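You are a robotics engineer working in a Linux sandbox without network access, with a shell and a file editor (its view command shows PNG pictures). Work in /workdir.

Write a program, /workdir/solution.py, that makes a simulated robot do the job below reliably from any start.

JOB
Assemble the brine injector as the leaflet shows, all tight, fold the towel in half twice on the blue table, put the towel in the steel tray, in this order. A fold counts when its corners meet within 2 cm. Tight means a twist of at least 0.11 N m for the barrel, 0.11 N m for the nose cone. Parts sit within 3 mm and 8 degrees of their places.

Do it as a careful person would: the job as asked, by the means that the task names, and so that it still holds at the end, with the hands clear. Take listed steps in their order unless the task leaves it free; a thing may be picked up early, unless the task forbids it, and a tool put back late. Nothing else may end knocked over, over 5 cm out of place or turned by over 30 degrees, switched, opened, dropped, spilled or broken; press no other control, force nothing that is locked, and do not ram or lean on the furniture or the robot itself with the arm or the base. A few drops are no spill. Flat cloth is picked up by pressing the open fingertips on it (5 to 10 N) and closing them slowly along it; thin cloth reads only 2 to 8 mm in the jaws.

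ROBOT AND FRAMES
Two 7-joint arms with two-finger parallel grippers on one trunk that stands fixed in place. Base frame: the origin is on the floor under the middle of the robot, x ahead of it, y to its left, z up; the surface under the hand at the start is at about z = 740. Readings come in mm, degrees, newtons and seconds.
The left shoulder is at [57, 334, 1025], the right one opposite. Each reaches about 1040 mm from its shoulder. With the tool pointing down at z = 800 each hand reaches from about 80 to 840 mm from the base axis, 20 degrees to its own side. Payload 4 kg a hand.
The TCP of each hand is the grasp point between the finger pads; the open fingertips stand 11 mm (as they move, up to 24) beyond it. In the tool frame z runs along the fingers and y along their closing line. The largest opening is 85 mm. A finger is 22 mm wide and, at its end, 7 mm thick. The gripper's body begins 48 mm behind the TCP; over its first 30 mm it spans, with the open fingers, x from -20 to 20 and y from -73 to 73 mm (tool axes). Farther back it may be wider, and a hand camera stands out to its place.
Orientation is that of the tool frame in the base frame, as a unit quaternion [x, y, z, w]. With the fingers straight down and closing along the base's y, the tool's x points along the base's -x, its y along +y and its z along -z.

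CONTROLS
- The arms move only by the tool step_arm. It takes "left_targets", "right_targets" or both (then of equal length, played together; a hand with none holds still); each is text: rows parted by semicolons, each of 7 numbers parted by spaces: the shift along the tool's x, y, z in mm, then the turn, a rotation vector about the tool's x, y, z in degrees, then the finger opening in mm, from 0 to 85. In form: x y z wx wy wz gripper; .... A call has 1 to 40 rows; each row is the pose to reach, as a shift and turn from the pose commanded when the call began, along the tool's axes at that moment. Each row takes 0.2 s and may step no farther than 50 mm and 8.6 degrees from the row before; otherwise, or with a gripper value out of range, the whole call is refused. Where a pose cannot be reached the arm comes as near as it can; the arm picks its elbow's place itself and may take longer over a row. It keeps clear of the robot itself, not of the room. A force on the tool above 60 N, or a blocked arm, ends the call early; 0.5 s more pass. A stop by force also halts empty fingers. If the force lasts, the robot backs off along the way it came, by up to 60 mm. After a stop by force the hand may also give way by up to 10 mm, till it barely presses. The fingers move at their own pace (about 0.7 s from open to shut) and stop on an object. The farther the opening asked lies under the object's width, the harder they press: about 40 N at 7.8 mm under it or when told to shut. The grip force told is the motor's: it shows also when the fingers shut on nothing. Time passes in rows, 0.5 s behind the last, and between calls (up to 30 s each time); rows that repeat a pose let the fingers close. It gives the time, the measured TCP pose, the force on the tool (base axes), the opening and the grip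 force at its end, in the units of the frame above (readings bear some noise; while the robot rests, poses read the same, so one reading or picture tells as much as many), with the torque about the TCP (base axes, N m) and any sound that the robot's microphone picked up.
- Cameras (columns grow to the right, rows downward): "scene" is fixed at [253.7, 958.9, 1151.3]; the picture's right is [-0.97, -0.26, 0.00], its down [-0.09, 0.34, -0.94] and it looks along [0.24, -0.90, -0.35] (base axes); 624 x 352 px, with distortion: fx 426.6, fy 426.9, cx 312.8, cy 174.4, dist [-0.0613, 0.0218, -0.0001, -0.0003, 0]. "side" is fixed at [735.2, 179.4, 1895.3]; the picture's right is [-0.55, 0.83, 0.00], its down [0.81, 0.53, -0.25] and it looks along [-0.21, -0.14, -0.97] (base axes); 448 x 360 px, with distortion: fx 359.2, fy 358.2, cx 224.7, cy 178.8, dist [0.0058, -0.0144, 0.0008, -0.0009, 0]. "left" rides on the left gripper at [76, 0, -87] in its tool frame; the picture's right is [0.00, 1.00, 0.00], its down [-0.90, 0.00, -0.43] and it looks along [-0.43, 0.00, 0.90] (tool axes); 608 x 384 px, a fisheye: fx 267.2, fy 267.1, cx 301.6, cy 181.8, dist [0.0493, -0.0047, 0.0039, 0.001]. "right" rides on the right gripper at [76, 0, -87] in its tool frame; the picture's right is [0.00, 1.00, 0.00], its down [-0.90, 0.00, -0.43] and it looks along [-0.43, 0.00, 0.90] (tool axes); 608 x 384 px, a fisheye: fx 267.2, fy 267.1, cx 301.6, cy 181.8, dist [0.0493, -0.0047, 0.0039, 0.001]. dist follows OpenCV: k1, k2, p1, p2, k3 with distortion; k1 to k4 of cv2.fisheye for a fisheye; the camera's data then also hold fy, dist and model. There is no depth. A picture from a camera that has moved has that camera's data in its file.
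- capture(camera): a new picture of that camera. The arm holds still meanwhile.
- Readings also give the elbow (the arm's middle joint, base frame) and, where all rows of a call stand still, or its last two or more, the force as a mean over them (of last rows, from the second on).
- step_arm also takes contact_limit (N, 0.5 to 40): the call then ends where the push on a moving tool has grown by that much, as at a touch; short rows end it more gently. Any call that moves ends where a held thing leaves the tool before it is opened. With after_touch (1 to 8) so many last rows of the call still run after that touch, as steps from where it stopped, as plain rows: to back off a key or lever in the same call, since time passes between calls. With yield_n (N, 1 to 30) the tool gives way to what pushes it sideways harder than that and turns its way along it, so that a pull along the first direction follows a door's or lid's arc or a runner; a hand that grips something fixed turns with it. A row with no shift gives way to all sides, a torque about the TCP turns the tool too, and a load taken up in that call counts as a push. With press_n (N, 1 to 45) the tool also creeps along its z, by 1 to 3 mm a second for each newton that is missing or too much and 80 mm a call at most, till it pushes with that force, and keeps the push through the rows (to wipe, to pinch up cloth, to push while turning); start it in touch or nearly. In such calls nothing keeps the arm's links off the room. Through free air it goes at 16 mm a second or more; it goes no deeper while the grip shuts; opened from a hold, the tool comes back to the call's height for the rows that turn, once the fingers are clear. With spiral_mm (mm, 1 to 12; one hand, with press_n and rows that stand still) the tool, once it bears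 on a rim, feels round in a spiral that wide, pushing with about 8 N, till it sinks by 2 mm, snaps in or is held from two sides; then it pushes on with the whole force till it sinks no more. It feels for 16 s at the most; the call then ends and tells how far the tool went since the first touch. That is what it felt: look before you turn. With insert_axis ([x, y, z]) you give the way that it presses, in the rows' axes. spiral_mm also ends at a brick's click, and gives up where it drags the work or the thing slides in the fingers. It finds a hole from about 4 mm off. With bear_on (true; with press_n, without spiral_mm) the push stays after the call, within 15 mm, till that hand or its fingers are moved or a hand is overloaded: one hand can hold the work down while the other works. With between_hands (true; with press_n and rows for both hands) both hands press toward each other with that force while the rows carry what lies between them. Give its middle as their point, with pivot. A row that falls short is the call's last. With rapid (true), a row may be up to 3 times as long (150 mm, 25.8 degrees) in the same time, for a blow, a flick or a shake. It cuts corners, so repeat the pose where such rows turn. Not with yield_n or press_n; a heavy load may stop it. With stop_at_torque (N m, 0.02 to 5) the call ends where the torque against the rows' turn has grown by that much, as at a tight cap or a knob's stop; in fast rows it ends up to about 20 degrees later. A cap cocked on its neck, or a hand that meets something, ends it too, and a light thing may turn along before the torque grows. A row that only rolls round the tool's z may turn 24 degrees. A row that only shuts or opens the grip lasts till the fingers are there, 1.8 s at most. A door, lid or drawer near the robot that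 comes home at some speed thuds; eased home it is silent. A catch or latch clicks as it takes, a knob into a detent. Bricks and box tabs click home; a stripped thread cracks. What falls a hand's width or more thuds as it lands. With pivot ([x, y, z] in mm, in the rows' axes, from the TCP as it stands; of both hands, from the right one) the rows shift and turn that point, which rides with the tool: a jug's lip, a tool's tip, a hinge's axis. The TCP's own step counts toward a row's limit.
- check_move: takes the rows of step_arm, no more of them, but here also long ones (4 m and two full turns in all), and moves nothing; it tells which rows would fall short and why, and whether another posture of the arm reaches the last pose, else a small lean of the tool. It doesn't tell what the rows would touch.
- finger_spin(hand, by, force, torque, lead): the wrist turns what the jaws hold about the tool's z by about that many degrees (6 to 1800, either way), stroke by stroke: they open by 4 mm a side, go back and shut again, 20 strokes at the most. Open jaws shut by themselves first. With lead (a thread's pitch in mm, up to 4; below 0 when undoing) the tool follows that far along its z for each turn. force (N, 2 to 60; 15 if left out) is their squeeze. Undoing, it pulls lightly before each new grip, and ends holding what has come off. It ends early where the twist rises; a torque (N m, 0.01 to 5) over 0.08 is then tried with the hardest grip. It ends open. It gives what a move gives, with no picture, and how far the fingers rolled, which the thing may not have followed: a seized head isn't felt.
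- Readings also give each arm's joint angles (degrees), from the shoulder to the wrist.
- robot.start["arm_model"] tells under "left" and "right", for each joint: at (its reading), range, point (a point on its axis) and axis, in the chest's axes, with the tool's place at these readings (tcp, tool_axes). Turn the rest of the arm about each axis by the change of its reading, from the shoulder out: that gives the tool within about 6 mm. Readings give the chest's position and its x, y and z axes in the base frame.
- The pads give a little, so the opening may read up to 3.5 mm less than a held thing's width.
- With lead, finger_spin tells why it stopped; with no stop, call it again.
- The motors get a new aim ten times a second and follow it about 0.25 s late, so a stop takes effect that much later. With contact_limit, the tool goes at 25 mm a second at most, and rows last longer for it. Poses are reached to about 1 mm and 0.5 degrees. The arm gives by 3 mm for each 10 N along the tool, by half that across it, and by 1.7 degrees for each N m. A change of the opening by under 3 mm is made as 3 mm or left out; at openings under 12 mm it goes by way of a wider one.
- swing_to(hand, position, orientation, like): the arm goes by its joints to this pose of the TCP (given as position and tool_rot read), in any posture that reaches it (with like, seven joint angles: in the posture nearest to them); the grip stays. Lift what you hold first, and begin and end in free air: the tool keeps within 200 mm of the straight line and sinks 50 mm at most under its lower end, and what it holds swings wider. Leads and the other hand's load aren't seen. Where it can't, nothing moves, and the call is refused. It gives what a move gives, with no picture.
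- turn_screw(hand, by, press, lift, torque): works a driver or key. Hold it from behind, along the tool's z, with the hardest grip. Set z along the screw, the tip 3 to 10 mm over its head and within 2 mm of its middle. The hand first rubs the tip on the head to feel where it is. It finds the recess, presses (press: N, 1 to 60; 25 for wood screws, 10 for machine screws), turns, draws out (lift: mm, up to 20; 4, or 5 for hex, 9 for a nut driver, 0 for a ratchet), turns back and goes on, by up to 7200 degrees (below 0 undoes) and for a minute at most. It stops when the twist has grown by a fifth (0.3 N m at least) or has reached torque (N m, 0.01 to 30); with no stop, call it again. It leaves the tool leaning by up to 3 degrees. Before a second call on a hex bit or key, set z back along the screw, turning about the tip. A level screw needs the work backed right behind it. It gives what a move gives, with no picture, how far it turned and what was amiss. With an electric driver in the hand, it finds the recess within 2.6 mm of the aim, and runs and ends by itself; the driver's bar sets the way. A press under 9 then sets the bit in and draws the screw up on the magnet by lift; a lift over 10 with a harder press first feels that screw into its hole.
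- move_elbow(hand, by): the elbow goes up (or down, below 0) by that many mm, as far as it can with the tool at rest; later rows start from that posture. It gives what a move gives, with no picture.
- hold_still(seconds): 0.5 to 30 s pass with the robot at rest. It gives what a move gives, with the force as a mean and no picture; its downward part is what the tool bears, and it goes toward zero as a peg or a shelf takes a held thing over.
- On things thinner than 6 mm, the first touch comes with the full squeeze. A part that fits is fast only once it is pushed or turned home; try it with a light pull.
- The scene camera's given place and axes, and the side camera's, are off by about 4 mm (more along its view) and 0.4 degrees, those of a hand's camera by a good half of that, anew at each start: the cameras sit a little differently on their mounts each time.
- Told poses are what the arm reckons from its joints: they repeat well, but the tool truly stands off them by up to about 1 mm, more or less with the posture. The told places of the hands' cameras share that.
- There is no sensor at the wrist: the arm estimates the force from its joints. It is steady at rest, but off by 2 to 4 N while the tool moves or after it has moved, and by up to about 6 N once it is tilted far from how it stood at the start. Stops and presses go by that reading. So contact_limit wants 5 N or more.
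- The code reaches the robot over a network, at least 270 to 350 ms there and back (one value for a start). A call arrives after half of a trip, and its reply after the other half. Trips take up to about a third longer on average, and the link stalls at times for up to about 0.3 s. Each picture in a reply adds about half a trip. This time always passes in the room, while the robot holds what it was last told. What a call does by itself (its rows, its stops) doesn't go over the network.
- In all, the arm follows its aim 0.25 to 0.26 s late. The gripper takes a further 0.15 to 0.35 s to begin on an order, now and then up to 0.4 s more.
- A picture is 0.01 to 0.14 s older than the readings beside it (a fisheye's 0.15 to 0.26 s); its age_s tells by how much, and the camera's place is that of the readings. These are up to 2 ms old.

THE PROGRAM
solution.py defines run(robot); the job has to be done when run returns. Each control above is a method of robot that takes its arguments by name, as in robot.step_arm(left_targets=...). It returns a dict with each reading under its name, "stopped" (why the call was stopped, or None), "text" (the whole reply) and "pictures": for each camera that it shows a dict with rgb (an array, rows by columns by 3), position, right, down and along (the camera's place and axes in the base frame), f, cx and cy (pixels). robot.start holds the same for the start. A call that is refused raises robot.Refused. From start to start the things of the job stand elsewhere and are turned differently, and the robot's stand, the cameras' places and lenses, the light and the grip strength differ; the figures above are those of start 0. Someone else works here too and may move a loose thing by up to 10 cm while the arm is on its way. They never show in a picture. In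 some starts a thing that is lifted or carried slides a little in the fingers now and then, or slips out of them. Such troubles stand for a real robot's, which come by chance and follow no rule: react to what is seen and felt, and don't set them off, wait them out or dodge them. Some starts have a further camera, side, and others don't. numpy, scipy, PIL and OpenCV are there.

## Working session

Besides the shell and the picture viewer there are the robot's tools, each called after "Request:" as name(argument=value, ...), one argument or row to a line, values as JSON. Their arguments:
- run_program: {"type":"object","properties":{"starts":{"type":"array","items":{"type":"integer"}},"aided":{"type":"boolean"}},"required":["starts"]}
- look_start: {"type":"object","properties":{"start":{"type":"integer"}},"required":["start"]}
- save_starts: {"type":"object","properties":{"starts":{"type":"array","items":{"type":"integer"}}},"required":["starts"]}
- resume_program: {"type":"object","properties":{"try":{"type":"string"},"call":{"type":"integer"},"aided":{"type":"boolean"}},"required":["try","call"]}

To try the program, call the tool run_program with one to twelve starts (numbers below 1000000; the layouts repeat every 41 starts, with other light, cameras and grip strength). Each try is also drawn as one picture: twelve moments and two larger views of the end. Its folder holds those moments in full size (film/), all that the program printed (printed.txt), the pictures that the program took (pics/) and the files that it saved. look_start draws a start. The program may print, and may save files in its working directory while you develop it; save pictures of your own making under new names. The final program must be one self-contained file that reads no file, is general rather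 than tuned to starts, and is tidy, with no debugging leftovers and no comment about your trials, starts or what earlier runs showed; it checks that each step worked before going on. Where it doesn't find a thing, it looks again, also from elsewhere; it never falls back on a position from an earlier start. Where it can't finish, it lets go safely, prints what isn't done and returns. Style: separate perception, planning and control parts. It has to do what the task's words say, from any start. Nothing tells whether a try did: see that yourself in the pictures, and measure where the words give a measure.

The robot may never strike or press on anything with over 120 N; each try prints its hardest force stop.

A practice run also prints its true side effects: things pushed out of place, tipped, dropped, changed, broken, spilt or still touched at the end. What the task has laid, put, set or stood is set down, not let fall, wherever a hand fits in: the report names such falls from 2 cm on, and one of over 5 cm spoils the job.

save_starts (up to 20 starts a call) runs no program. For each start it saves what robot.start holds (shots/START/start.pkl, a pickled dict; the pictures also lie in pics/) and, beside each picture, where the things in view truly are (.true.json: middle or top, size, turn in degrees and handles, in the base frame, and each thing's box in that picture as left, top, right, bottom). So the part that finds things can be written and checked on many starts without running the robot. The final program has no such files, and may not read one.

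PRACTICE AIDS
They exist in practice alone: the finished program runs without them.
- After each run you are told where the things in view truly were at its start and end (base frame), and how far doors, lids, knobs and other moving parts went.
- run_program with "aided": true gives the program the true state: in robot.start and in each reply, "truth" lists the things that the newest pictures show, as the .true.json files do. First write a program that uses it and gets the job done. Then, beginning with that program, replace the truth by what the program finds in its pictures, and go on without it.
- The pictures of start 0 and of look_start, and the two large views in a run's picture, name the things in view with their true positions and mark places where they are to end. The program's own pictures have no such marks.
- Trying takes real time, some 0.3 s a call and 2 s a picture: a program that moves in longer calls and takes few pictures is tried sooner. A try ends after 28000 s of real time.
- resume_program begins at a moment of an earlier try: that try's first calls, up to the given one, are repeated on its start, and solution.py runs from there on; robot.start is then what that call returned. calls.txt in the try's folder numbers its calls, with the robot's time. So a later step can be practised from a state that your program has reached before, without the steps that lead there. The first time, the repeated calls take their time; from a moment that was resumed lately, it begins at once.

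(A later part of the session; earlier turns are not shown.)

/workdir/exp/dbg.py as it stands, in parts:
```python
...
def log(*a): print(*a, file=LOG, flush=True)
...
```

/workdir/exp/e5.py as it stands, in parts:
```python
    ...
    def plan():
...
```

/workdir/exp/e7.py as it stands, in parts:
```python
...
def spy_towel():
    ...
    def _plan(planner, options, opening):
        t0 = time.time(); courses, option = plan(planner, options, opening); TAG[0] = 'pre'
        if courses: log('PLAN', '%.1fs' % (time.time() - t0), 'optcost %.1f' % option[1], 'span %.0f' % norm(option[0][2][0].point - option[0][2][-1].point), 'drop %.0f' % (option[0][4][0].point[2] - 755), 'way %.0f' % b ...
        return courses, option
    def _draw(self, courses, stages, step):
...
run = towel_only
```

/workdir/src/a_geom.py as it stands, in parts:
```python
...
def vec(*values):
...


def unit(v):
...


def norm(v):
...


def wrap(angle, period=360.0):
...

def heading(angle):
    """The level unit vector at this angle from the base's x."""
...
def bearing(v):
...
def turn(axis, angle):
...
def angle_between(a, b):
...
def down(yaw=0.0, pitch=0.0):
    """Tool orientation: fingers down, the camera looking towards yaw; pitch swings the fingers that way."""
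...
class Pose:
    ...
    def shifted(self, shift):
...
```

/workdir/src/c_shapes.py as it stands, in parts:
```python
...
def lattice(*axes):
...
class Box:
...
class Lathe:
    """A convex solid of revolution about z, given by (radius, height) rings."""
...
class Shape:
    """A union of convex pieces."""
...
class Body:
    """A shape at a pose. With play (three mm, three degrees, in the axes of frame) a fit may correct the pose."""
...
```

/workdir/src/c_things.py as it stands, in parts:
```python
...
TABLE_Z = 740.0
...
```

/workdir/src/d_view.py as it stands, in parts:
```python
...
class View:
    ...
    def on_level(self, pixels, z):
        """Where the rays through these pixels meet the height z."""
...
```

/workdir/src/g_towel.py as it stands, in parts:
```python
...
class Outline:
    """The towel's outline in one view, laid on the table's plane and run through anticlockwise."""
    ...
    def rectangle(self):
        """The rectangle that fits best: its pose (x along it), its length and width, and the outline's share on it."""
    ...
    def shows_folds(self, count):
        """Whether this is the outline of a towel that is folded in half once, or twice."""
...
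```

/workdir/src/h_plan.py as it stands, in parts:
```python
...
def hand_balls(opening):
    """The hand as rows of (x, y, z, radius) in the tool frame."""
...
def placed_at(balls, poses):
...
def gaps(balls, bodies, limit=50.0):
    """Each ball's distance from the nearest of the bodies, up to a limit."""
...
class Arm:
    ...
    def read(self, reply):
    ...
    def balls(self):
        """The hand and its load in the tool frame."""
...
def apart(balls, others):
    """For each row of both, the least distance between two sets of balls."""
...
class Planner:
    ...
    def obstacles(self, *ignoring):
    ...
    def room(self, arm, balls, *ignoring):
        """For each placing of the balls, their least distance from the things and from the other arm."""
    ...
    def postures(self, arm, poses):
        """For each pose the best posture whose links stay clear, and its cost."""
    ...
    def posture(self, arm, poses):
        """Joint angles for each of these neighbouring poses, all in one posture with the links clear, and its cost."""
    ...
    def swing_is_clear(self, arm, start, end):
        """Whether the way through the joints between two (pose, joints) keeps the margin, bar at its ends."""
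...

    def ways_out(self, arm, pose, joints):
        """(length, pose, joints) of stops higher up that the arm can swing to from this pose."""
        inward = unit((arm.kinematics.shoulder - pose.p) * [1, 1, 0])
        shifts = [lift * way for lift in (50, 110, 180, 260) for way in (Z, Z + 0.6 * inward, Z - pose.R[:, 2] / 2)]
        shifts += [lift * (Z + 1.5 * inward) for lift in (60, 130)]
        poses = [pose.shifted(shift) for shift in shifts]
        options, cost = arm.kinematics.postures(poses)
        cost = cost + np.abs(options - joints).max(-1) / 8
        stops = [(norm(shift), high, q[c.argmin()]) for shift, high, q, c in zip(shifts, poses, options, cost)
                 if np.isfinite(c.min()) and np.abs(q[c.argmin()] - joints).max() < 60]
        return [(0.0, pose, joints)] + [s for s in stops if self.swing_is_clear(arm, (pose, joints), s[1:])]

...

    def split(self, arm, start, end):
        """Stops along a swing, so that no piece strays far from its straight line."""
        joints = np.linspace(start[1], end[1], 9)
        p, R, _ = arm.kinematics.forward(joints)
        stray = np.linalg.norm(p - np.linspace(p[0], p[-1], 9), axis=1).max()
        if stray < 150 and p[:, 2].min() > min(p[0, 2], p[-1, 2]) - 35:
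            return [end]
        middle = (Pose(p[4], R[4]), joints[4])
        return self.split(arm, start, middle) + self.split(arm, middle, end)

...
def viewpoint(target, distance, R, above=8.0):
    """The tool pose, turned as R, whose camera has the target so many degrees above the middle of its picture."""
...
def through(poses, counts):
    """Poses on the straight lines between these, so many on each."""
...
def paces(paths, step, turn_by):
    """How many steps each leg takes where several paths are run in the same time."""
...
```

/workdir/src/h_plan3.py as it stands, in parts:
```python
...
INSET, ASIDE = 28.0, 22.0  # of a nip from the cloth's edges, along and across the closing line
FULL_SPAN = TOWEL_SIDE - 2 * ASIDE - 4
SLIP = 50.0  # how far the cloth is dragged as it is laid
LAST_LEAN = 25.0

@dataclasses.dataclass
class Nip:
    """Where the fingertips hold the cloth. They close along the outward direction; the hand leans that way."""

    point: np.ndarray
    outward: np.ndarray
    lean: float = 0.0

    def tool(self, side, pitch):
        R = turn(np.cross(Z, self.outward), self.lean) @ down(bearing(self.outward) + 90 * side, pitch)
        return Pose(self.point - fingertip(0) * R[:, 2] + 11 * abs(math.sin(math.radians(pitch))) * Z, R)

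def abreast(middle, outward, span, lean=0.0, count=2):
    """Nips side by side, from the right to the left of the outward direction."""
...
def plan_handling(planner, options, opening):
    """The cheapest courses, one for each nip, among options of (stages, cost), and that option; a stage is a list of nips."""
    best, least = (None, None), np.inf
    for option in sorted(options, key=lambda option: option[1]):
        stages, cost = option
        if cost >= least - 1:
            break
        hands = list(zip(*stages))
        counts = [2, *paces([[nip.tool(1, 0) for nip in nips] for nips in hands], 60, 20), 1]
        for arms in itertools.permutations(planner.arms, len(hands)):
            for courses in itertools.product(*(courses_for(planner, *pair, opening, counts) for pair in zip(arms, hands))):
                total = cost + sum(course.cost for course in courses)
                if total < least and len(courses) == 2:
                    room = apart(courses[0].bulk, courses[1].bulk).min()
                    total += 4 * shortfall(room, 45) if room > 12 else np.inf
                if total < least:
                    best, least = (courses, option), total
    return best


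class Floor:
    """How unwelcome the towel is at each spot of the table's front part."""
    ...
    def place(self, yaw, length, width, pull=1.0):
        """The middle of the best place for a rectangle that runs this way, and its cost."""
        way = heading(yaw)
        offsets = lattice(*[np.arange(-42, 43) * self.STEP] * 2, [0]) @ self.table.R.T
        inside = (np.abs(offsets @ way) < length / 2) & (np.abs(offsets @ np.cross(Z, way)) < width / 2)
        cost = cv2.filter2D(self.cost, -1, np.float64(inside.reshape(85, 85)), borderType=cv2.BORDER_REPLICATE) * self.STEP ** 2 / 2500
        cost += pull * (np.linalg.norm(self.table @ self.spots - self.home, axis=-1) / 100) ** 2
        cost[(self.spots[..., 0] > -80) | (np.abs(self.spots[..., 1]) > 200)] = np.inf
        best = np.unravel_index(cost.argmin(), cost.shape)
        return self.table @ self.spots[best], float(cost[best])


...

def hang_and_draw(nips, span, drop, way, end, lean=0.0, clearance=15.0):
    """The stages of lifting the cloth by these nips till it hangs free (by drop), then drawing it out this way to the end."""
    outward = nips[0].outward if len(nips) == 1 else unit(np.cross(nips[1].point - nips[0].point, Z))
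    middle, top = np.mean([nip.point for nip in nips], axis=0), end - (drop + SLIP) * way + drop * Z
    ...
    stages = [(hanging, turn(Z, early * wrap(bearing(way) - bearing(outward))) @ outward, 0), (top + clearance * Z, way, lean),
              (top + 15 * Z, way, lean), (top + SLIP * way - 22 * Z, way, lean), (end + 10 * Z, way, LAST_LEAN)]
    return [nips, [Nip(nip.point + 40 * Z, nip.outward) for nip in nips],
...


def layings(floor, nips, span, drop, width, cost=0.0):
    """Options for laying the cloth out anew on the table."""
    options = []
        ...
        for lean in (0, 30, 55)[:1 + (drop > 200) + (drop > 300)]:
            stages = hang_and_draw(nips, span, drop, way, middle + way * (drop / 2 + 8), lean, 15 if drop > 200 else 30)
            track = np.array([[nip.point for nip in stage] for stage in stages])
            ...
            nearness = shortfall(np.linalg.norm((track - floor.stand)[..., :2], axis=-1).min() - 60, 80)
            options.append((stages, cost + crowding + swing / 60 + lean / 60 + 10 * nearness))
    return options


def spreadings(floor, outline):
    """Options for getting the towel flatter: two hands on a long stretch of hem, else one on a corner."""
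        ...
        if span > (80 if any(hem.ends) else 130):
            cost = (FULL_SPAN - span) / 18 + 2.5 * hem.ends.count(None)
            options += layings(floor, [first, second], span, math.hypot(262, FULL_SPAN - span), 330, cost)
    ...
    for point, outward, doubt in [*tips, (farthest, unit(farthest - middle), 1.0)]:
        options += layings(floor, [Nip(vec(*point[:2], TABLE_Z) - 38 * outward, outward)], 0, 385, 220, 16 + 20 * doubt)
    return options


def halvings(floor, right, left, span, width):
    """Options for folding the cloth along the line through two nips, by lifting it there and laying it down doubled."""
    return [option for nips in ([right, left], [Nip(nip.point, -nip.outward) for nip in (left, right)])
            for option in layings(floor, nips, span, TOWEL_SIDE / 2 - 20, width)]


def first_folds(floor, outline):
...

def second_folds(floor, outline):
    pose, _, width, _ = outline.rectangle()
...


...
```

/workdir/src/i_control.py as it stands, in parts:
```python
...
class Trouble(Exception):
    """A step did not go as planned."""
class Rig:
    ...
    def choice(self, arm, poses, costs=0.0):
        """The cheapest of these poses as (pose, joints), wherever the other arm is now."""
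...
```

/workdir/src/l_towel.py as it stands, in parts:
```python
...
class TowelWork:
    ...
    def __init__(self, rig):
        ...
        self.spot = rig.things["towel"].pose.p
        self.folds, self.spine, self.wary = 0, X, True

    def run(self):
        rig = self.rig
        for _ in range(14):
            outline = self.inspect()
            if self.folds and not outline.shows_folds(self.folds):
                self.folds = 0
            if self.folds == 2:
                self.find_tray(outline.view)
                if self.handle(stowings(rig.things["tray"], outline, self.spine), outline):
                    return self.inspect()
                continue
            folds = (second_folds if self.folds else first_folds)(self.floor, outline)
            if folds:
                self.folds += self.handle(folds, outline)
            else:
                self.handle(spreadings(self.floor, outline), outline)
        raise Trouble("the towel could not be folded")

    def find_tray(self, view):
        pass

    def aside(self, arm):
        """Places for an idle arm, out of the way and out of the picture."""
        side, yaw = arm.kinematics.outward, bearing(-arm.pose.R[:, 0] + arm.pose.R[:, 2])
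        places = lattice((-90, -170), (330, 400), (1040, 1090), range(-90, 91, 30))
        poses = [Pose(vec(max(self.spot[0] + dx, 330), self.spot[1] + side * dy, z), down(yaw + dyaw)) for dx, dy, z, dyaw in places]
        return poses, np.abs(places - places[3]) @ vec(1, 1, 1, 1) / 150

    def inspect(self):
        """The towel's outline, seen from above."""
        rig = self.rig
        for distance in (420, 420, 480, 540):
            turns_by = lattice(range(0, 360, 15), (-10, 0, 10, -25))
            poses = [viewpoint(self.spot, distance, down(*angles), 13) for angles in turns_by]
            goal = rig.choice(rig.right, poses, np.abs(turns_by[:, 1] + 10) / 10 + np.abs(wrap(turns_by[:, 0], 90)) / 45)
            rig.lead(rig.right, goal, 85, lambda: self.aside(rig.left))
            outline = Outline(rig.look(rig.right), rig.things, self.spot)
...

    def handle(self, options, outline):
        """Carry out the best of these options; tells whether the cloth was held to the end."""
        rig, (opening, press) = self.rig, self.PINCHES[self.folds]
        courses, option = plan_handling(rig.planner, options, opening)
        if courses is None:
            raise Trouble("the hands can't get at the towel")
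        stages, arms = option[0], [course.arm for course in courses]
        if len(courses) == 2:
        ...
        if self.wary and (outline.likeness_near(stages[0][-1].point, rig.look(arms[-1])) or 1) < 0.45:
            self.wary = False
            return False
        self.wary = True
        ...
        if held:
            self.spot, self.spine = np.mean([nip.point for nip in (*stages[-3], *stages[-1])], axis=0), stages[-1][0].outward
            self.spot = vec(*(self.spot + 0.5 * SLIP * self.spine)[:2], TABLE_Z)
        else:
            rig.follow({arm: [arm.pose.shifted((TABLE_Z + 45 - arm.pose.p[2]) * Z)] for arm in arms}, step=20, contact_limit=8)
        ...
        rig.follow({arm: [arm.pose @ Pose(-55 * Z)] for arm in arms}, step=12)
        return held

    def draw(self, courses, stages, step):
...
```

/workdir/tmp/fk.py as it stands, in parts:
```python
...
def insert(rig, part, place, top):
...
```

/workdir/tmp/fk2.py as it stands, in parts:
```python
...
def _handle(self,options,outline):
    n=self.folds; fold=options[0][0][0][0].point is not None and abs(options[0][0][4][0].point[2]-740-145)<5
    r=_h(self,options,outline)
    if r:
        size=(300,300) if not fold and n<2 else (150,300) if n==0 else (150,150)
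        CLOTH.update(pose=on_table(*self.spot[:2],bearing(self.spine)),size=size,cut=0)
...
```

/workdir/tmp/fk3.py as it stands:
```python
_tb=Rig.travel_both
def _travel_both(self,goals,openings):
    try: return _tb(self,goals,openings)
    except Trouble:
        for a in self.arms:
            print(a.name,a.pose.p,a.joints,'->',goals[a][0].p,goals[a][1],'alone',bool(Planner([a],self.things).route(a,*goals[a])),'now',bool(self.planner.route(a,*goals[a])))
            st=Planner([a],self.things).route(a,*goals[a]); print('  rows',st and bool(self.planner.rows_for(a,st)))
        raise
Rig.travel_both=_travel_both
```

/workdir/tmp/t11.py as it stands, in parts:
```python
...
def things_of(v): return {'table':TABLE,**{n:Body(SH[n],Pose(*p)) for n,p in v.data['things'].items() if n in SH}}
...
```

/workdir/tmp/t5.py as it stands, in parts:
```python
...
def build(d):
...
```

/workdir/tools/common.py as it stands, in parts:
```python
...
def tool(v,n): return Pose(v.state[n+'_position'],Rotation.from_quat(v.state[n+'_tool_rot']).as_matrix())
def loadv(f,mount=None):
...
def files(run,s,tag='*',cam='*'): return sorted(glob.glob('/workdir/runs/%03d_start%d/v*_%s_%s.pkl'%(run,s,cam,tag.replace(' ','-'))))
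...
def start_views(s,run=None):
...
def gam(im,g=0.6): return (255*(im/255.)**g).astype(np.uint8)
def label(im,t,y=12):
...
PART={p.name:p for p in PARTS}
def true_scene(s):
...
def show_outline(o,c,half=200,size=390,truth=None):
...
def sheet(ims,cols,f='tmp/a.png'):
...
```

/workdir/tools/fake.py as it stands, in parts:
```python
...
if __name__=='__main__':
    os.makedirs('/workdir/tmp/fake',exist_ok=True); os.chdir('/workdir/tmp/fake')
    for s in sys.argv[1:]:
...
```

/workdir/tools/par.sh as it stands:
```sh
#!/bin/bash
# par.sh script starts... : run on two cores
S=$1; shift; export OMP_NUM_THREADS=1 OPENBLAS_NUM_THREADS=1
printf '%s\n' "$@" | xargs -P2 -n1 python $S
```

```bash
cd /workdir && python - <<'EOF'
s=open('src/h_plan.py').read()
a=s.index('    def ways_out(self'); b=s.index('    def split(self')
s=s[:a]+'''    def free_stops(self, arm, start, poses):
        """Those of the poses that lie in free air and that the arm can swing to in much the same posture."""
        options, cost = arm.kinematics.postures(poses)
        change = np.abs(options - start[1]).max(-1)
        rows, best = np.arange(len(poses)), (cost + change / 8).argmin(1)
        usable = np.isfinite(cost[rows, best]) & (change[rows, best] < 75) & (self.room(arm, placed_at(arm.balls(), poses)) > 15)
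        stops = [(poses[i], options[i, best[i]]) for i in rows[usable]]
        return [stop for stop in stops if self.swing_is_clear(arm, start, stop)]

    def ways_out(self, arm, start):
        """Ways from a (pose, joints) up into free air, as lists of such stops."""
        pose, shoulder = start[0], arm.kinematics.shoulder
        inward = unit((shoulder - pose.p) * [1, 1, 0])
        ways = (Z, Z + 0.6 * inward, Z - pose.R[:, 2] / 2, Z + 1.5 * inward, *(Z + turn(Z, a) @ inward for a in (-55, 55)))
        stops = self.free_stops(arm, start, [pose.shifted(lift * way) for lift in (50, 110, 180, 260) for way in ways])
        found = [[start]] + [[start, stop] for stop in stops]
        hubs = [Pose(vec(x, share * shoulder[1], z), pose.R) for x, z in ((380, 1170), (480, 1100)) for share in (0.3, 1.2)]
        highest = max(found, key=lambda way: way[-1][0].p[2])
        return found + [highest + [hub] for hub in self.free_stops(arm, highest[-1], hubs)]

    def route(self, arm, goal, posture):
        """Stops (pose, joints) that lead to the goal, or None."""
        start, end = (arm.pose, arm.joints), (goal, posture)
        if self.swing_is_clear(arm, start, end):
            return self.split(arm, start, end)

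        def length(pair):
            return sum(40 + norm(b[0].p - a[0].p) for a, b in itertools.pairwise(pair[0] + pair[1][::-1]))

        pairs = sorted(itertools.product(self.ways_out(arm, start), self.ways_out(arm, end)), key=length)
        for up, over in pairs[1:40] + pairs[40::5] + pairs[-12:]:
            if self.swing_is_clear(arm, up[-1], over[-1]):
                return [stop for leg in itertools.pairwise(up + over[::-1]) for stop in self.split(arm, *leg)]
        return None

'''+s[b:]
open('src/h_plan.py','w').write(s)
EOF
tools/build.sh exp/e7.py tmp/fk2.py tmp/fk3.py && sed -i "s#os.makedirs('/workdir/tmp/fake',exist_ok=True); os.chdir('/workdir/tmp/fake')#d='/workdir/tmp/fake/'+sys.argv[1]; os.makedirs(d,exist_ok=True); os.chdir(d)#" tools/fake.py && timeout 570 tools/par.sh tools/fake.py $(seq 0 19)
```

```text
2209 solution.py
1 sim 90 cpu 5.6 swings 0 ["Trouble: the hands can't get at the towel"]
0 sim 133 cpu 15.5 swings 0 ["Trouble: the hands can't get at the towel"]
2 sim 91 cpu 10.8 swings 0 ["Trouble: the hands can't get at the towel"]
4 sim 93 cpu 5.3 swings 0 ["Trouble: the hands can't get at the towel"]
3 sim 124 cpu 15.9 swings 0 ["Trouble: the hands can't get at the towel"]
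5 sim 113 cpu 9.3 swings 0 ["Trouble: the hands can't get at the towel"]
7 sim 120 cpu 13.9 swings 2 ["Trouble: the hands can't get at the towel"]
8 sim 84 cpu 12.8 swings 0 ["Trouble: the hands can't get at the towel"]
9 sim 5 cpu 0.7 swings 0 ['Trouble: there is no place for the left arm']
6 sim 186 cpu 29.4 swings 8 ["Trouble: the hands can't get at the towel"]
10 sim 56 cpu 10.3 swings 0 ["Trouble: the hands can't get at the towel"]
12 sim 82 cpu 11.1 swings 0 ["Trouble: the hands can't get at the towel"]
11 sim 189 cpu 25.6 swings 4 ["Trouble: the hands can't get at the towel"]
14 sim 88 cpu 5.2 swings 0 ["Trouble: the hands can't get at the towel"]
13 sim 114 cpu 15.2 swings 0 ["Trouble: the hands can't get at the towel"]
15 sim 91 cpu 8.2 swings 2 ["Trouble: the hands can't get at the towel"]
16 sim 87 cpu 11.1 swings 0 ["Trouble: the hands can't get at the towel"]
18 sim 82 cpu 11.6 swings 0 ["Trouble: the hands can't get at the towel"]
19 sim 89 cpu 7.0 swings 0 ["Trouble: the hands can't get at the towel"]
17 sim 392 cpu 95.9 swings 0 ['Trouble: the towel could not be folded']
```

```bash
cd /workdir && for s in 1 10 17 6; do echo == $s; grep -E "LOOK|PLAN|line 2" tmp/fake/$s/log.txt | sed 's/own .*//; s/np.float64//g' | cut -c1-170 | tail -9; done; cat > tmp/t13.py <<'EOF'
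import sys; sys.path.insert(0,'tools')
from common import *
for s in (1,4):
    rig,V=start_views(s); th=true_scene(s); rig.things.update({k:v for k,v in th.items() if k not in PART}); tray=th['tray']
    print(s,tray.pose.p,bearing(tray.pose.R[:,0]))
    p=th['table top'].pose@vec(-150,-40,0)
    for out in (X,-X,Y,-Y):
        nip=Nip(p+47*out,out); o=[]
        for way in (tray.pose.R[:,0],-tray.pose.R[:,0]):
            st=hang_and_draw([nip],0,107,way,tray.pose.p+58*way+5*Z,0,55); nips=[k[0] for k in st]
            counts=[2,*paces([[n.tool(1,0) for n in nips]],60,20),1]
            for side in (1,-1):
                poses=[n.tool(side,0) for n in nips]; poses=[poses[0].shifted(70*Z),*poses,poses[-1]@Pose(-55*Z)]; way_=[poses[0],*through(poses,counts)]
                j,c=rig.planner.posture(rig.right,way_); room=gaps(placed_at(hand_balls(20),way_),rig.planner.obstacles('table'),25).min()
                o.append('%.1f/%.1f'%(c,room))
        print(out,o)
EOF
python tmp/t13.py
```

```text
== 1
PLAN 0.6s optcost 17.8 span 0 drop 385 way -90 [('right', (2.3), [425.0, -194.0, 764.0], 0)]
LOOK t=34 folds 0 area 0.95 rect 300 290 1.00 corners [(0.95, 112), (0.95, 196)] hems [276, 303, 277] mids 3 
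PLAN 0.6s optcost 0.0 span 252 drop 130 way 0 [('right', (0.4), [413.0, -276.0, 764.0], 0), ('left', (1.3), [413.0, -21.0, 764.0], 0)]
LOOK t=58 folds 1 area 0.49 rect 300 150 1.00 corners [(0.97, 159), (0.96, 39), (0.96, 138), (0.95, 150)] hems [148, 297, 150, 298] mids 2 
PLAN 2.0s optcost 0.0 span 104 drop 130 way -90 [('left', (1.7), [417.0, -105.0, 766.0], 14), ('right', (0.7), [529.0, -105.0, 764.0], 0)]
LOOK t=90 folds 2 area 0.25 rect 150 150 1.00 corners [(0.98, 85), (0.97, 101), (0.95, 73), (0.95, 46)] hems [148, 147, 153, 145] mids 0 
  File "solution.py", line 2170, in towel_only
  File "solution.py", line 2185, in _handle
  File "solution.py", line 2039, in handle
== 10
LOOK t=3 folds 0 area 0.24 rect 121 119 0.45 corners [(0.98, 123)] hems [195, 193] mids 2 
PLAN 5.6s optcost 11.0 span 148 drop 282 way -150 [('left', (1.0), [494.0, -106.0, 764.0], 0), ('right', (2.6), [521.0, -262.0, 766.0], 14)]
LOOK t=33 folds 0 area 0.97 rect 300 299 0.96 corners [(0.98, 195), (0.98, 97)] hems [208, 277, 250, 244] mids 4 
PLAN 0.4s optcost 0.0 span 252 drop 130 way -150 [('left', (0.4), [479.0, -52.0, 764.0], 0), ('right', (0.8), [607.0, -273.0, 764.0], 0)]
LOOK t=56 folds 1 area 0.49 rect 300 150 1.00 corners [(0.98, 130), (0.98, 131), (0.98, 39), (0.98, 65)] hems [147, 298, 148, 300] mids 2 
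  File "solution.py", line 2170, in towel_only
  File "solution.py", line 2003, in run
  File "solution.py", line 2185, in _handle
  File "solution.py", line 2039, in handle
== 17
PLAN 5.9s optcost 10.1 span 163 drop 277 way 150 [('left', (2.4), [504.0, 206.0, 766.0], 14), ('right', (0.4), [418.0, 56.0, 764.0], 0)]
LOOK t=313 folds 0 area 0.97 rect 300 299 0.96 corners [(0.98, 192)] hems [222, 238, 276, 210] mids 2 
PLAN 6.6s optcost 10.2 span 162 drop 277 way 150 [('left', (2.4), [504.0, 206.0, 766.0], 14), ('right', (0.4), [418.0, 56.0, 764.0], 0)]
LOOK t=340 folds 0 area 0.97 rect 300 299 0.96 corners [(0.98, 192)] hems [222, 238, 276, 210] mids 2 
PLAN 6.9s optcost 10.2 span 161 drop 277 way 150 [('left', (2.4), [504.0, 206.0, 766.0], 14), ('right', (0.4), [418.0, 57.0, 764.0], 0)]
LOOK t=368 folds 0 area 0.97 rect 300 299 0.96 corners [(0.98, 192)] hems [222, 238, 277, 208] mids 2 
PLAN 6.8s optcost 10.2 span 162 drop 277 way 150 [('left', (2.4), [504.0, 206.0, 766.0], 14), ('right', (0.4), [418.0, 56.0, 764.0], 0)]
  File "solution.py", line 2170, in towel_only
  File "solution.py", line 2006, in run
== 6
PLAN 6.3s optcost 9.5 span 193 drop 269 way 180 [('left', (4.9), [407.0, -83.0, 764.0], 0), ('right', (2.1), [606.0, -84.0, 764.0], 0)]
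LOOK t=129 folds 0 area 0.99 rect 300 300 1.00 corners [(0.97, 198), (0.96, 193), (0.96, 182)] hems [114, 280, 300, 297] mids 3 
PLAN 1.0s optcost 0.0 span 252 drop 130 way -90 [('left', (1.4), [421.0, -25.0, 766.0], 14), ('right', (1.3), [676.0, -25.0, 766.0], 14)]
LOOK t=154 folds 1 area 0.49 rect 299 150 1.00 corners [(0.96, 27), (0.96, 125), (0.96, 120), (0.95, 133)] hems [297, 150, 297, 150] mids 2 
PLAN 2.8s optcost 0.5 span 104 drop 130 way -150 [('left', (2.6), [562.0, 14.0, 764.0], 0), ('right', (2.1), [562.0, -98.0, 766.0], 14)]
LOOK t=186 folds 2 area 0.25 rect 150 150 1.00 corners [(0.98, 117), (0.98, 74), (0.98, 4), (0.98, 106)] hems [148, 147, 148, 147] mids 0 
  File "solution.py", line 2170, in towel_only
  File "solution.py", line 2185, in _handle
  File "solution.py", line 2039, in handle
1 [ 575. -480.  740.] -65.0
[1. 0. 0.] ['0.1/3.8', '0.0/3.8', '0.0/3.8', '3.0/3.8']
[-1. -0. -0.] ['3.9/3.8', '0.0/3.8', '0.0/3.8', '1.3/3.8']
[0. 1. 0.] ['0.1/3.8', '0.0/3.8', '0.0/3.8', '2.9/3.8']
[-0. -1. -0.] ['2.9/3.8', '0.0/3.8', '0.0/3.8', '1.3/3.8']
4 [ 455. -397.  740.] -104.0
[1. 0. 0.] ['2.2/3.8', '0.0/3.8', '0.0/3.8', '0.5/3.8']
[-1. -0. -0.] ['1.8/3.8', '0.0/3.8', '0.0/3.8', '2.9/3.8']
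[0. 1. 0.] ['1.8/3.8', '4.3/3.8', '0.0/3.8', '0.5/3.8']
[-0. -1. -0.] ['1.8/3.8', '0.0/3.8', '3.0/3.8', '0.5/3.8']
```

```bash
cd /workdir && cat > tmp/t14.py <<'EOF'
import sys; sys.path.insert(0,'tools'); sys.path.insert(0,'tmp')
from common import *
from t11 import things_of
ims=[]
for s in sys.argv[1:]:
    for f in sorted(glob.glob('tmp/fake/%s/v*inspect*'%s))[1:4]:
        v=loadv(f); th=things_of(v); c=v.on_level(vec(302,120)[None],742)[0]; o=Outline(v,th,c); im=show_outline(o,c,260,390)
        q=lambda p:(int((c[1]+260-p[1])*.75),int((c[0]+260-p[0])*.75))
        for n,b in th.items():
            if n!='table': cv2.polylines(im,[cv2.convexHull(np.int32([q(p) for p in b.pose@b.shape.vertices]))],True,(0,0,0),1)
        ims.append(label(im,s))
sheet(ims,3)
EOF
rm -f tmp/a.png; python tmp/t14.py 17 11
```

```text
(no output)
```

View /workdir/tmp/a.png

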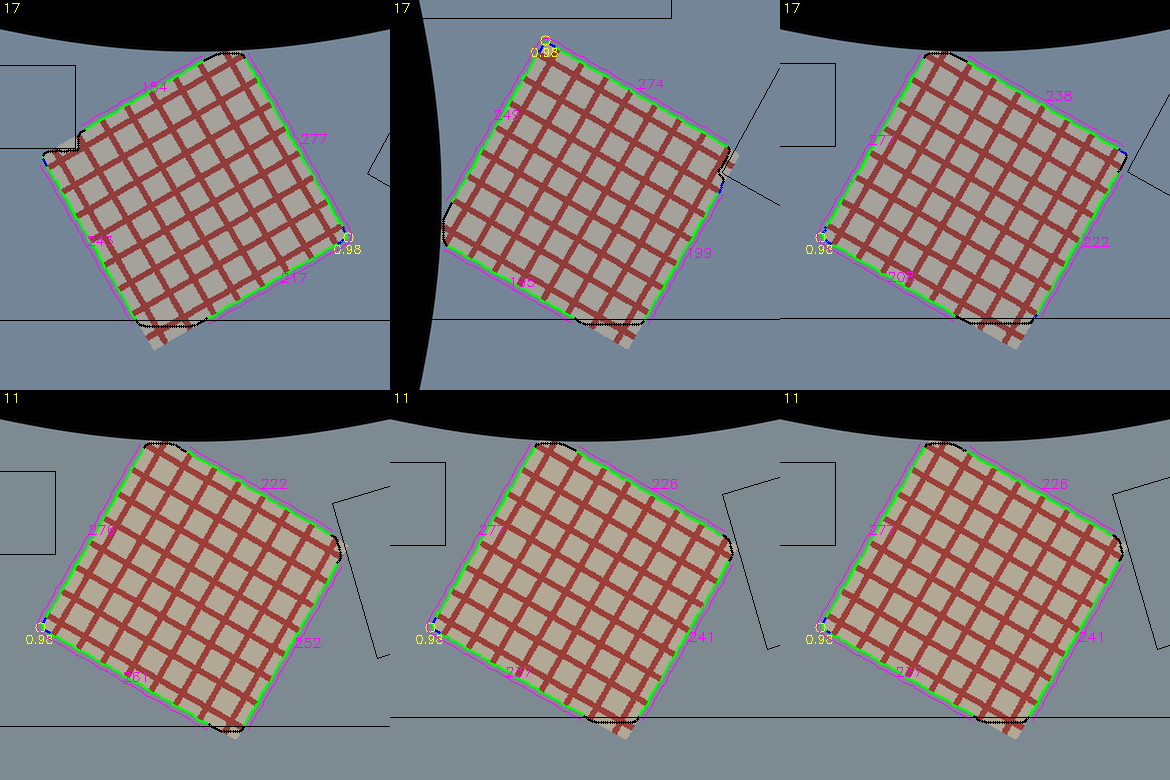

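```bash
cd /workdir && cat > tmp/t15.py <<'EOF'
import sys; sys.path.insert(0,'tools')
from common import *
for s in map(int,sys.argv[1:]):
    rig,V=start_views(s); th=true_scene(s); rig.things.update({k:v for k,v in th.items() if k not in PART})
    rig.things['injector'] = Body(Shape(Lathe((22, 70), (22, 240)), Box((-8, -40, 70), (8, 40, 85))), rig.things['stand'].pose)
    fl=Floor(rig.things); out='%2d home %s'%(s,fl.home[:2]); t=time.time()
    for yaw in range(0,180,30):
        p,c=fl.place(yaw,200,330); o=halvings(fl,*abreast(p,heading(yaw+90),106),104,180)
        C,opt=plan_handling(rig.planner,o,40)
        out+=' | %d '%yaw+('NONE' if C is None else '%.1f r%.0f'%(opt[1]+sum(k.cost for k in C),apart(C[0].bulk,C[1].bulk).min()))
    print(out,'%.0fs'%(time.time()-t),flush=True)
EOF
timeout 570 tools/par.sh tmp/t15.py $(seq 0 19)
```

```text
 1 home [ 516. -111.] | 0 4.3 r48 | 30 4.1 r17 | 60 6.0 r48 | 90 5.0 r51 | 120 5.2 r42 | 150 2.9 r36 16s
 0 home [524. -93.] | 0 3.6 r31 | 30 4.0 r17 | 60 6.1 r35 | 90 5.5 r48 | 120 5.2 r51 | 150 3.0 r44 16s
 2 home [470. -99.] | 0 2.8 r24 | 30 6.3 r40 | 60 5.0 r51 | 90 4.6 r54 | 120 4.5 r51 | 150 2.9 r48 15s
 3 home [546. -81.] | 0 6.7 r55 | 30 8.8 r36 | 60 6.6 r35 | 90 6.0 r48 | 120 5.8 r51 | 150 5.4 r44 16s
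 4 home [426. -55.] | 0 2.6 r32 | 30 2.4 r54 | 60 3.7 r51 | 90 3.6 r54 | 120 3.6 r54 | 150 4.4 r53 14s
 5 home [ 412. -137.] | 0 4.0 r38 | 30 6.5 r40 | 60 5.7 r51 | 90 5.2 r54 | 120 4.2 r51 | 150 3.4 r44 17s
 6 home [556. -31.] | 0 3.7 r55 | 30 8.5 r37 | 60 7.7 r48 | 90 5.5 r20 | 120 5.1 r22 | 150 4.4 r58 16s
 7 home [574.  13.] | 0 4.9 r30 | 30 4.4 r46 | 60 6.7 r48 | 90 4.5 r20 | 120 6.0 r48 | 150 6.8 r35 16s
 8 home [578. -55.] | 0 4.8 r45 | 30 5.0 r14 | 60 4.8 r17 | 90 4.0 r20 | 120 4.1 r17 | 150 5.7 r48 15s
 9 home [654. -99.] | 0 NONE | 30 NONE | 60 NONE | 90 NONE | 120 NONE | 150 NONE 14s
10 home [ 610. -105.] | 0 5.5 r23 | 30 NONE | 60 5.5 r17 | 90 4.7 r20 | 120 5.2 r17 | 150 5.1 r48 14s
11 home [ 542. -143.] | 0 4.4 r48 | 30 4.9 r17 | 60 5.9 r35 | 90 5.4 r48 | 120 5.1 r51 | 150 3.0 r34 15s
12 home [ 404. -171.] | 0 3.9 r30 | 30 6.7 r40 | 60 6.1 r51 | 90 5.6 r54 | 120 4.1 r51 | 150 3.3 r38 15s
13 home [ 460. -155.] | 0 3.4 r22 | 30 6.3 r40 | 60 5.5 r51 | 90 5.0 r54 | 120 4.2 r51 | 150 2.9 r40 15s
14 home [438. -99.] | 0 2.7 r24 | 30 4.7 r54 | 60 5.3 r51 | 90 4.8 r54 | 120 4.1 r51 | 150 2.8 r46 16s
15 home [ 492. -155.] | 0 3.2 r20 | 30 9.7 r24 | 60 5.9 r63 | 90 5.1 r51 | 120 4.5 r51 | 150 3.2 r51 16s
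16 home [438.  -5.] | 0 2.2 r25 | 30 2.3 r54 | 60 3.7 r51 | 90 3.4 r54 | 120 3.6 r51 | 150 3.3 r26 14s
17 home [592.   1.] | 0 NONE | 30 8.4 r51 | 60 6.1 r48 | 90 5.2 r51 | 120 5.4 r48 | 150 6.3 r35 15s
18 home [554. -79.] | 0 3.6 r39 | 30 9.0 r37 | 60 6.3 r35 | 90 5.8 r48 | 120 5.5 r51 | 150 3.1 r36 15s
19 home [518.  19.] | 0 4.1 r52 | 30 2.6 r43 | 60 4.7 r51 | 90 4.4 r48 | 120 5.2 r67 | 150 5.9 r39 16s
```

```bash
cd /workdir && python - <<'EOF'
def sub(f,a,b,n=1):
    s=open(f).read(); assert s.count(a)>=1,(f,a); open(f,'w').write(s.replace(a,b,n))
f='src/h_plan3.py'
sub(f,'''@dataclasses.dataclass
class Course:''','''@dataclasses.dataclass
class Handling:
    """The stages, each a list of nips, through which the cloth is taken."""

    stages: list
    cost: float
    folding: bool = False


@dataclasses.dataclass
class Course:''')
sub(f,'''    """The cheapest courses, one for each nip, among options of (stages, cost), and that option; a stage is a list of nips."""
    best, least = (None, None), np.inf
    for option in sorted(options, key=lambda option: option[1]):
        stages, cost = option
        if cost >= least - 1:
            break
        hands = list(zip(*stages))
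''','''    """The cheapest of these handlings that the arms can do, and its courses, one for each nip."""
    best, least, patience = (None, None), np.inf, 10
    for option in sorted(options, key=lambda option: option.cost):
        patience -= least < np.inf
        if option.cost >= least - 2 or not patience:
            break
        hands = list(zip(*option.stages))
''')
sub(f,"total = cost + sum(","total = option.cost + sum(")
sub(f,"best, least = (courses, option), total","best, least = (option, courses), total")
sub(f,"""        cost[(self.spots[..., 0] > -80)""","""        cost += (np.maximum((self.table @ self.spots)[..., 0] + offsets[inside, 0].max() - 660, 0) / 50) ** 2
        cost[(self.spots[..., 0] > -80)""")
sub(f,"def hang_and_draw(nips, span, drop, way, end, lean=0.0, clearance=15.0):","def hang_and_draw(nips, span, drop, way, end, lean, clearance, last_lean):")
sub(f,"way, LAST_LEAN)]","way, last_lean)]")
sub(f,"15 if drop > 200 else 30)","15 if drop > 200 else 30, LAST_LEAN)")
sub(f,"""            options.append((stages, cost + crowding + swing / 60 + lean / 60 + 10 * nearness))""",
"""            askew = abs(way[0] * way[1]) * (8 if width > 300 and drop > 200 else 2)
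            options.append(Handling(stages, cost + crowding + askew + swing / 60 + lean / 60 + 10 * nearness))""")
sub(f,"""    return [option for nips in ([right, left], [Nip(nip.point, -nip.outward) for nip in (left, right)])
            for option in""","""    return [dataclasses.replace(option, folding=True)
            for nips in ([right, left], [Nip(nip.point, -nip.outward) for nip in (left, right)]) for option in""")
s=open(f).read(); s=s[:s.index('def second_folds')]+'''def edge_nips(outline, direction, span=0.0):
    """Nips at that edge of the folded towel which faces this way, and how far the cloth would hang from them."""
    pose, *sizes, _ = outline.rectangle()
    outward, size = max(((sign * pose.R[:, i], size) for i, size in enumerate(sizes) for sign in (1, -1)),
                        key=lambda side: side[0] @ direction)
    return abreast(pose.p + (size / 2 - INSET) * outward, outward, span, 0, 1 + (span > 0)), size - INSET - 15


def second_folds(floor, outline, spine):
    """Options for the second fold; the last resort is to lay the towel elsewhere by the spine of its first."""
    pose, _, width, _ = outline.rectangle()
    nips, drop = edge_nips(outline, spine, FULL_SPAN)
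    return (halvings(floor, *abreast(pose.p, pose.R[:, 0], width - 2 * ASIDE), width - 2 * ASIDE - 2, 180)
            + layings(floor, nips, FULL_SPAN, drop, 330, 25))


def stowings(tray, outline, spine):
    """Options for drawing the folded towel into the tray by the spine of its last fold."""
    nips, drop = edge_nips(outline, spine)
    if STOW_BY_CORNER:
        pose = outline.rectangle()[0]; out = unit(nips[0].outward + STOW_BY_CORNER[0]); far = (outline.points @ out).max()
        nips, drop = [Nip(pose.p + (far - pose.p @ out - 36) * out, out)], 155
    ways = [(sign * tray.pose.R[:, i], reach, 3.0 * i) for i, reach in enumerate((58, 52)) for sign in (1, -1)]
    return [Handling(hang_and_draw(nips, 0, drop, way, tray.pose.p + (reach + 20 * bool(STOW_BY_CORNER)) * way + 5 * Z, 0, 55, 8),
                     cost + angle_between(nips[0].outward, way) / 60) for way, reach, cost in ways]
STOW_BY_CORNER = []
'''
s=s.replace("cost = (FULL_SPAN - span) / 18 + 2.5 * hem.ends.count(None)","cost = 15 + (FULL_SPAN - span) / 18 + 2.5 * hem.ends.count(None)").replace("16 + 20 * doubt","31 + 20 * doubt")
open(f,'w').write(s)
f='src/l_towel.py'
s=open(f).read()
a=s.index('    def run(self)'); b=s.index('    def find_tray')
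s=s[:a]+'''    def run(self):
        rig, chance = self.rig, np.random.default_rng(0)
        for attempt in range(14):
            outline = self.inspect()
            if self.folds and not outline.shows_folds(self.folds):
                self.folds = 0
            if self.folds == 2:
                self.find_tray(outline.view)
                options = stowings(rig.things["tray"], outline, self.spine)
            elif self.folds == 1:
                options = second_folds(self.floor, outline, self.spine)
            else:
                options = first_folds(self.floor, outline) + spreadings(self.floor, outline)
            for option in options:
                option.cost += max(attempt - 3 - self.folds, 0) * chance.random()
            done = self.handle(options, outline)
            if done and self.folds == 2:
                return self.inspect()
            self.folds += bool(done and done.folding)
        raise Trouble("the towel could not be folded")

'''+s[b:]
s=s.replace("vec(max(self.spot[0] + dx, 330),","vec(np.clip(self.spot[0], 420, 560) + dx,")
s=s.replace("places = lattice((-90, -170), (330, 400), (1040, 1090), range(-90, 91, 30))","places = lattice((-90, -170), (350, 420), (1060, 1110), range(-90, 91, 30))")
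s=s.replace('''        for distance in (420, 420, 480, 540):
            turns_by = lattice(range(0, 360, 15), (-10, 0, 10, -25))
            poses = [viewpoint(self.spot, distance, down(*angles), 13) for angles in turns_by]
            goal = rig.choice(rig.right, poses, np.abs(turns_by[:, 1] + 10) / 10 + np.abs(wrap(turns_by[:, 0], 90)) / 45)
''','''        for distance in (350 if self.folds else 440, 440, 490, 540):
            angles = lattice(range(0, 360, 15), (-10, 0, 10, -25))
            poses = [viewpoint(self.spot, distance, down(bearing(self.spine) + 90 + yaw, pitch), 15) for yaw, pitch in angles]
            costs = np.abs(angles[:, 1] + 10) / 10 + np.abs(wrap(angles[:, 0], 90)) / 10 + np.abs(wrap(angles[:, 0], 180)) / 90 * self.long
            goal = rig.choice(rig.right, poses, costs)
''')
s=s.replace("self.folds, self.spine, self.wary = 0, X, True","self.folds, self.spine, self.wary, self.long = 0, X, True, 0")
s=s.replace('''tells whether the cloth was held to the end."""''','''returns it if the cloth was held to the end."""''')
s=s.replace("courses, option = plan_handling","option, courses = plan_handling").replace("stages, arms = option[0],","stages, arms = option.stages,")
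s=s.replace("""            self.wary = False
            return False""","""            self.wary = False
            return None""").replace("        return held\n","        return option if held else None\n")
s=s.replace("""            self.spot, self.spine = np.mean([nip.point for nip in (*stages[-3], *stages[-1])], axis=0), stages[-1][0].outward
            self.spot = vec(*(self.spot + 0.5 * SLIP * self.spine)[:2], TABLE_Z)
""","""            self.spot = vec(*np.mean([nip.point for nip in (*stages[-2], *stages[-1])], axis=0)[:2], TABLE_Z)
            self.spine, self.long = stages[-1][0].outward, 3 * (len(arms) == 1)
""")
open(f,'w').write(s)
s=open('exp/e7.py').read()
s=s.replace("courses, option = plan(","option, courses = plan(").replace("return courses, option","return option, courses").replace("option[1]","option.cost").replace("option[0]","option.stages").replace("round(c.cost, 1)","round(float(c.cost), 1)")
open('exp/e7.py','w').write(s)
s=open('tmp/fk2.py').read()
s=s.replace("; fold=options[0][0][0][0].point is not None and abs(options[0][0][4][0].point[2]-740-145)<5","").replace("size=(300,300) if not fold and n<2 else (150,300) if n==0 else (150,150)","size=[(300,300),(150,300),(150,150)][n+r.folding]")
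open('tmp/fk2.py','w').write(s)
EOF
tools/build.sh exp/e7.py tmp/fk2.py tmp/fk3.py && timeout 570 tools/par.sh tools/fake.py $(seq 0 19)
```

```text
2236 solution.py
1 sim 119 cpu 5.1 swings 0 ['Trouble: the towel is not to be seen']
0 sim 171 cpu 10.2 swings 2 ['Trouble: the towel is not to be seen']
2 sim 117 cpu 8.4 swings 0 ['Trouble: the towel is not to be seen']
3 sim 117 cpu 6.5 swings 0 ['Trouble: the towel is not to be seen']
4 sim 120 cpu 4.1 swings 0 ['Trouble: the towel is not to be seen']
5 sim 146 cpu 8.9 swings 0 ['Trouble: the towel is not to be seen']
6 sim 203 cpu 14.9 swings 6 ['Trouble: the towel is not to be seen']
7 sim 152 cpu 8.8 swings 0 ['Trouble: the towel is not to be seen']
8 sim 118 cpu 5.4 swings 0 ['Trouble: the towel is not to be seen']
9 sim 174 cpu 7.3 swings 6 ['Trouble: the towel is not to be seen']
10 sim 128 cpu 8.5 swings 0 ['Trouble: the towel is not to be seen']
11 sim 117 cpu 8.2 swings 0 ['Trouble: the towel is not to be seen']
12 sim 114 cpu 6.7 swings 0 ['Trouble: the towel is not to be seen']
13 sim 110 cpu 5.5 swings 0 ['Trouble: the towel is not to be seen']
14 sim 123 cpu 5.4 swings 0 ['Trouble: the towel is not to be seen']
15 sim 119 cpu 5.7 swings 0 ['Trouble: the towel is not to be seen']
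17 sim 112 cpu 3.9 swings 0 ['Trouble: the towel is not to be seen']
16 sim 115 cpu 8.4 swings 0 ['Trouble: the towel is not to be seen']
18 sim 119 cpu 6.6 swings 0 ['Trouble: the towel is not to be seen']
19 sim 151 cpu 10.8 swings 0 ['Trouble: the towel is not to be seen']
```

```bash
cd /workdir
time timeout 570 tools/par.sh tmp/t3.py 0 2 3 4 5 7 9 10 12 14 16 19
```

```text
 0 cap 0.75 cone 0.92 pist 0.91 coll 0.89 guar 0.91 need 0.57 plun 0.47 nozz 0.88 barr 0.59 spri 0.65 [[ -16.4 -622.5    1.6] t22/0 y0] 17s
 2 cap 0.85 cone 0.91 pist 0.83 [[ 0.6 -0.6  3.1] t149/0 y0] coll 0.91 guar 0.83 need 0.65 plun 0.50 nozz 0.76 barr 0.53 spri 0.82 [[-240.  -392.7   -4. ] t74/0 y0] 18s
 3 cap 0.81 cone 0.93 pist 0.90 coll 0.94 guar 0.81 need 0.48 plun 0.49 nozz 0.81 barr 0.57 spri 0.64 [[ 107.5 -346.7   -7.7] t90/0 y0] 18s
 4 cap 0.78 cone 0.94 pist 0.95 coll 0.88 guar 0.91 need 0.63 plun 0.50 nozz 0.76 barr 0.35 [[ -72.  -233.4  -12.1] t90/90 y27] spri 0.80 [[ 138.3 -182.    -7.7] t90/0 y0] 22s
 5 cap 0.85 cone 0.88 pist 0.85 coll 0.87 guar 0.82 need 0.43 [[215.4 -12.1 -10. ] t180/0 y0] plun 0.52 nozz 0.68 [[ 1.9 -3.8  5. ] t73/90 y-12] barr 0.53 [[ 195.8 -595.9   -0. ] t90/90 y-54] spri 0.64 [[ -62.7 -670.3   -1.1] t54/0 y0] 17s
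 7 cap 0.82 cone 0.89 pist 0.92 coll 0.95 guar 0.93 need 0.70 plun 0.56 nozz 0.70 barr 0.46 spri 0.75 [[ 100.6 -394.6  -17.7] t90/0 y0] 19s
 9 cap 0.83 cone 0.75 [[-0.2  3.   2.6] t39/23 y0] pist 0.83 [[ 0.2 -0.6  0. ] t180/0 y0] coll 0.84 guar 0.82 [[0.4 1.8 6.3] t82/89 y-87] need 0.59 plun 0.60 nozz 0.70 barr 0.55 spri 0.67 [[-254.1 -560.5   -7.7] t90/0 y0] 18s
10 cap 0.83 cone 0.89 pist 0.77 [[0.1 0.3 3.5] t90/0 y0] coll 0.89 guar 0.66 need 0.58 plun 0.48 nozz 0.77 barr 0.61 spri 0.63 [[ -72.5 -614.3   -7.7] t90/0 y0] 17s
14 cap 0.84 cone 0.33 [[ 445.8 -209.3    4.5] t90/0 y0] pist 0.84 [[4.  1.4 3.5] t90/0 y0] coll 0.77 [[ 0.1  4.3 -5.8] t24/0 y0] guar 0.88 need 0.40 [[-129.5 -106.4  -10. ] t180/0 y0] plun 0.57 nozz 0.78 barr 0.47 [[  -6.7 -311.7  -11.5] t90/95 y35] spri 0.78 [[ -20.3 -607.7   -0.2] t51/0 y0] 9s
12 cap 0.74 cone 0.80 pist 0.93 coll 0.88 guar 0.73 need 0.57 plun 0.54 nozz 0.85 barr 0.64 spri 0.76 [[ 14.7 -69.4  -7.7] t90/0 y0] 15s
16 cap 0.76 cone 0.84 pist 0.98 coll 0.89 guar 0.84 need 0.48 [[ 243.2 -264.   -34. ] t90/0 y0] plun 0.56 nozz 0.63 barr 0.68 spri 0.64 [[-101.6 -452.5    7.6] t34/90 y-58] 12s
19 cap 0.87 cone 0.87 pist 0.85 coll 0.92 guar 0.84 need 0.58 plun 0.58 nozz 0.71 barr 0.68 spri 0.66 [[   3.  -484.9   -3.1] t48/0 y0] 15s
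real	1m43.123s
user	3m14.643s
sys	0m3.469s
```

```bash
cd /workdir && cat > tmp/t16.py <<'EOF'
import sys; sys.path.insert(0,'tools')
from common import *
ims=[]
for s in map(int,sys.argv[1:]):
    for f in files(5,s,'survey'): v=loadv(f); ims.append(label(np.ascontiguousarray(gam(v.rgb,0.8)[:300,:,::-1]),'%d %s'%(s,v.pose.p.round())))
sheet(ims,3)
EOF
rm -f tmp/a.png; python tmp/t16.py 14 4 16
```

```text
(no output)
```

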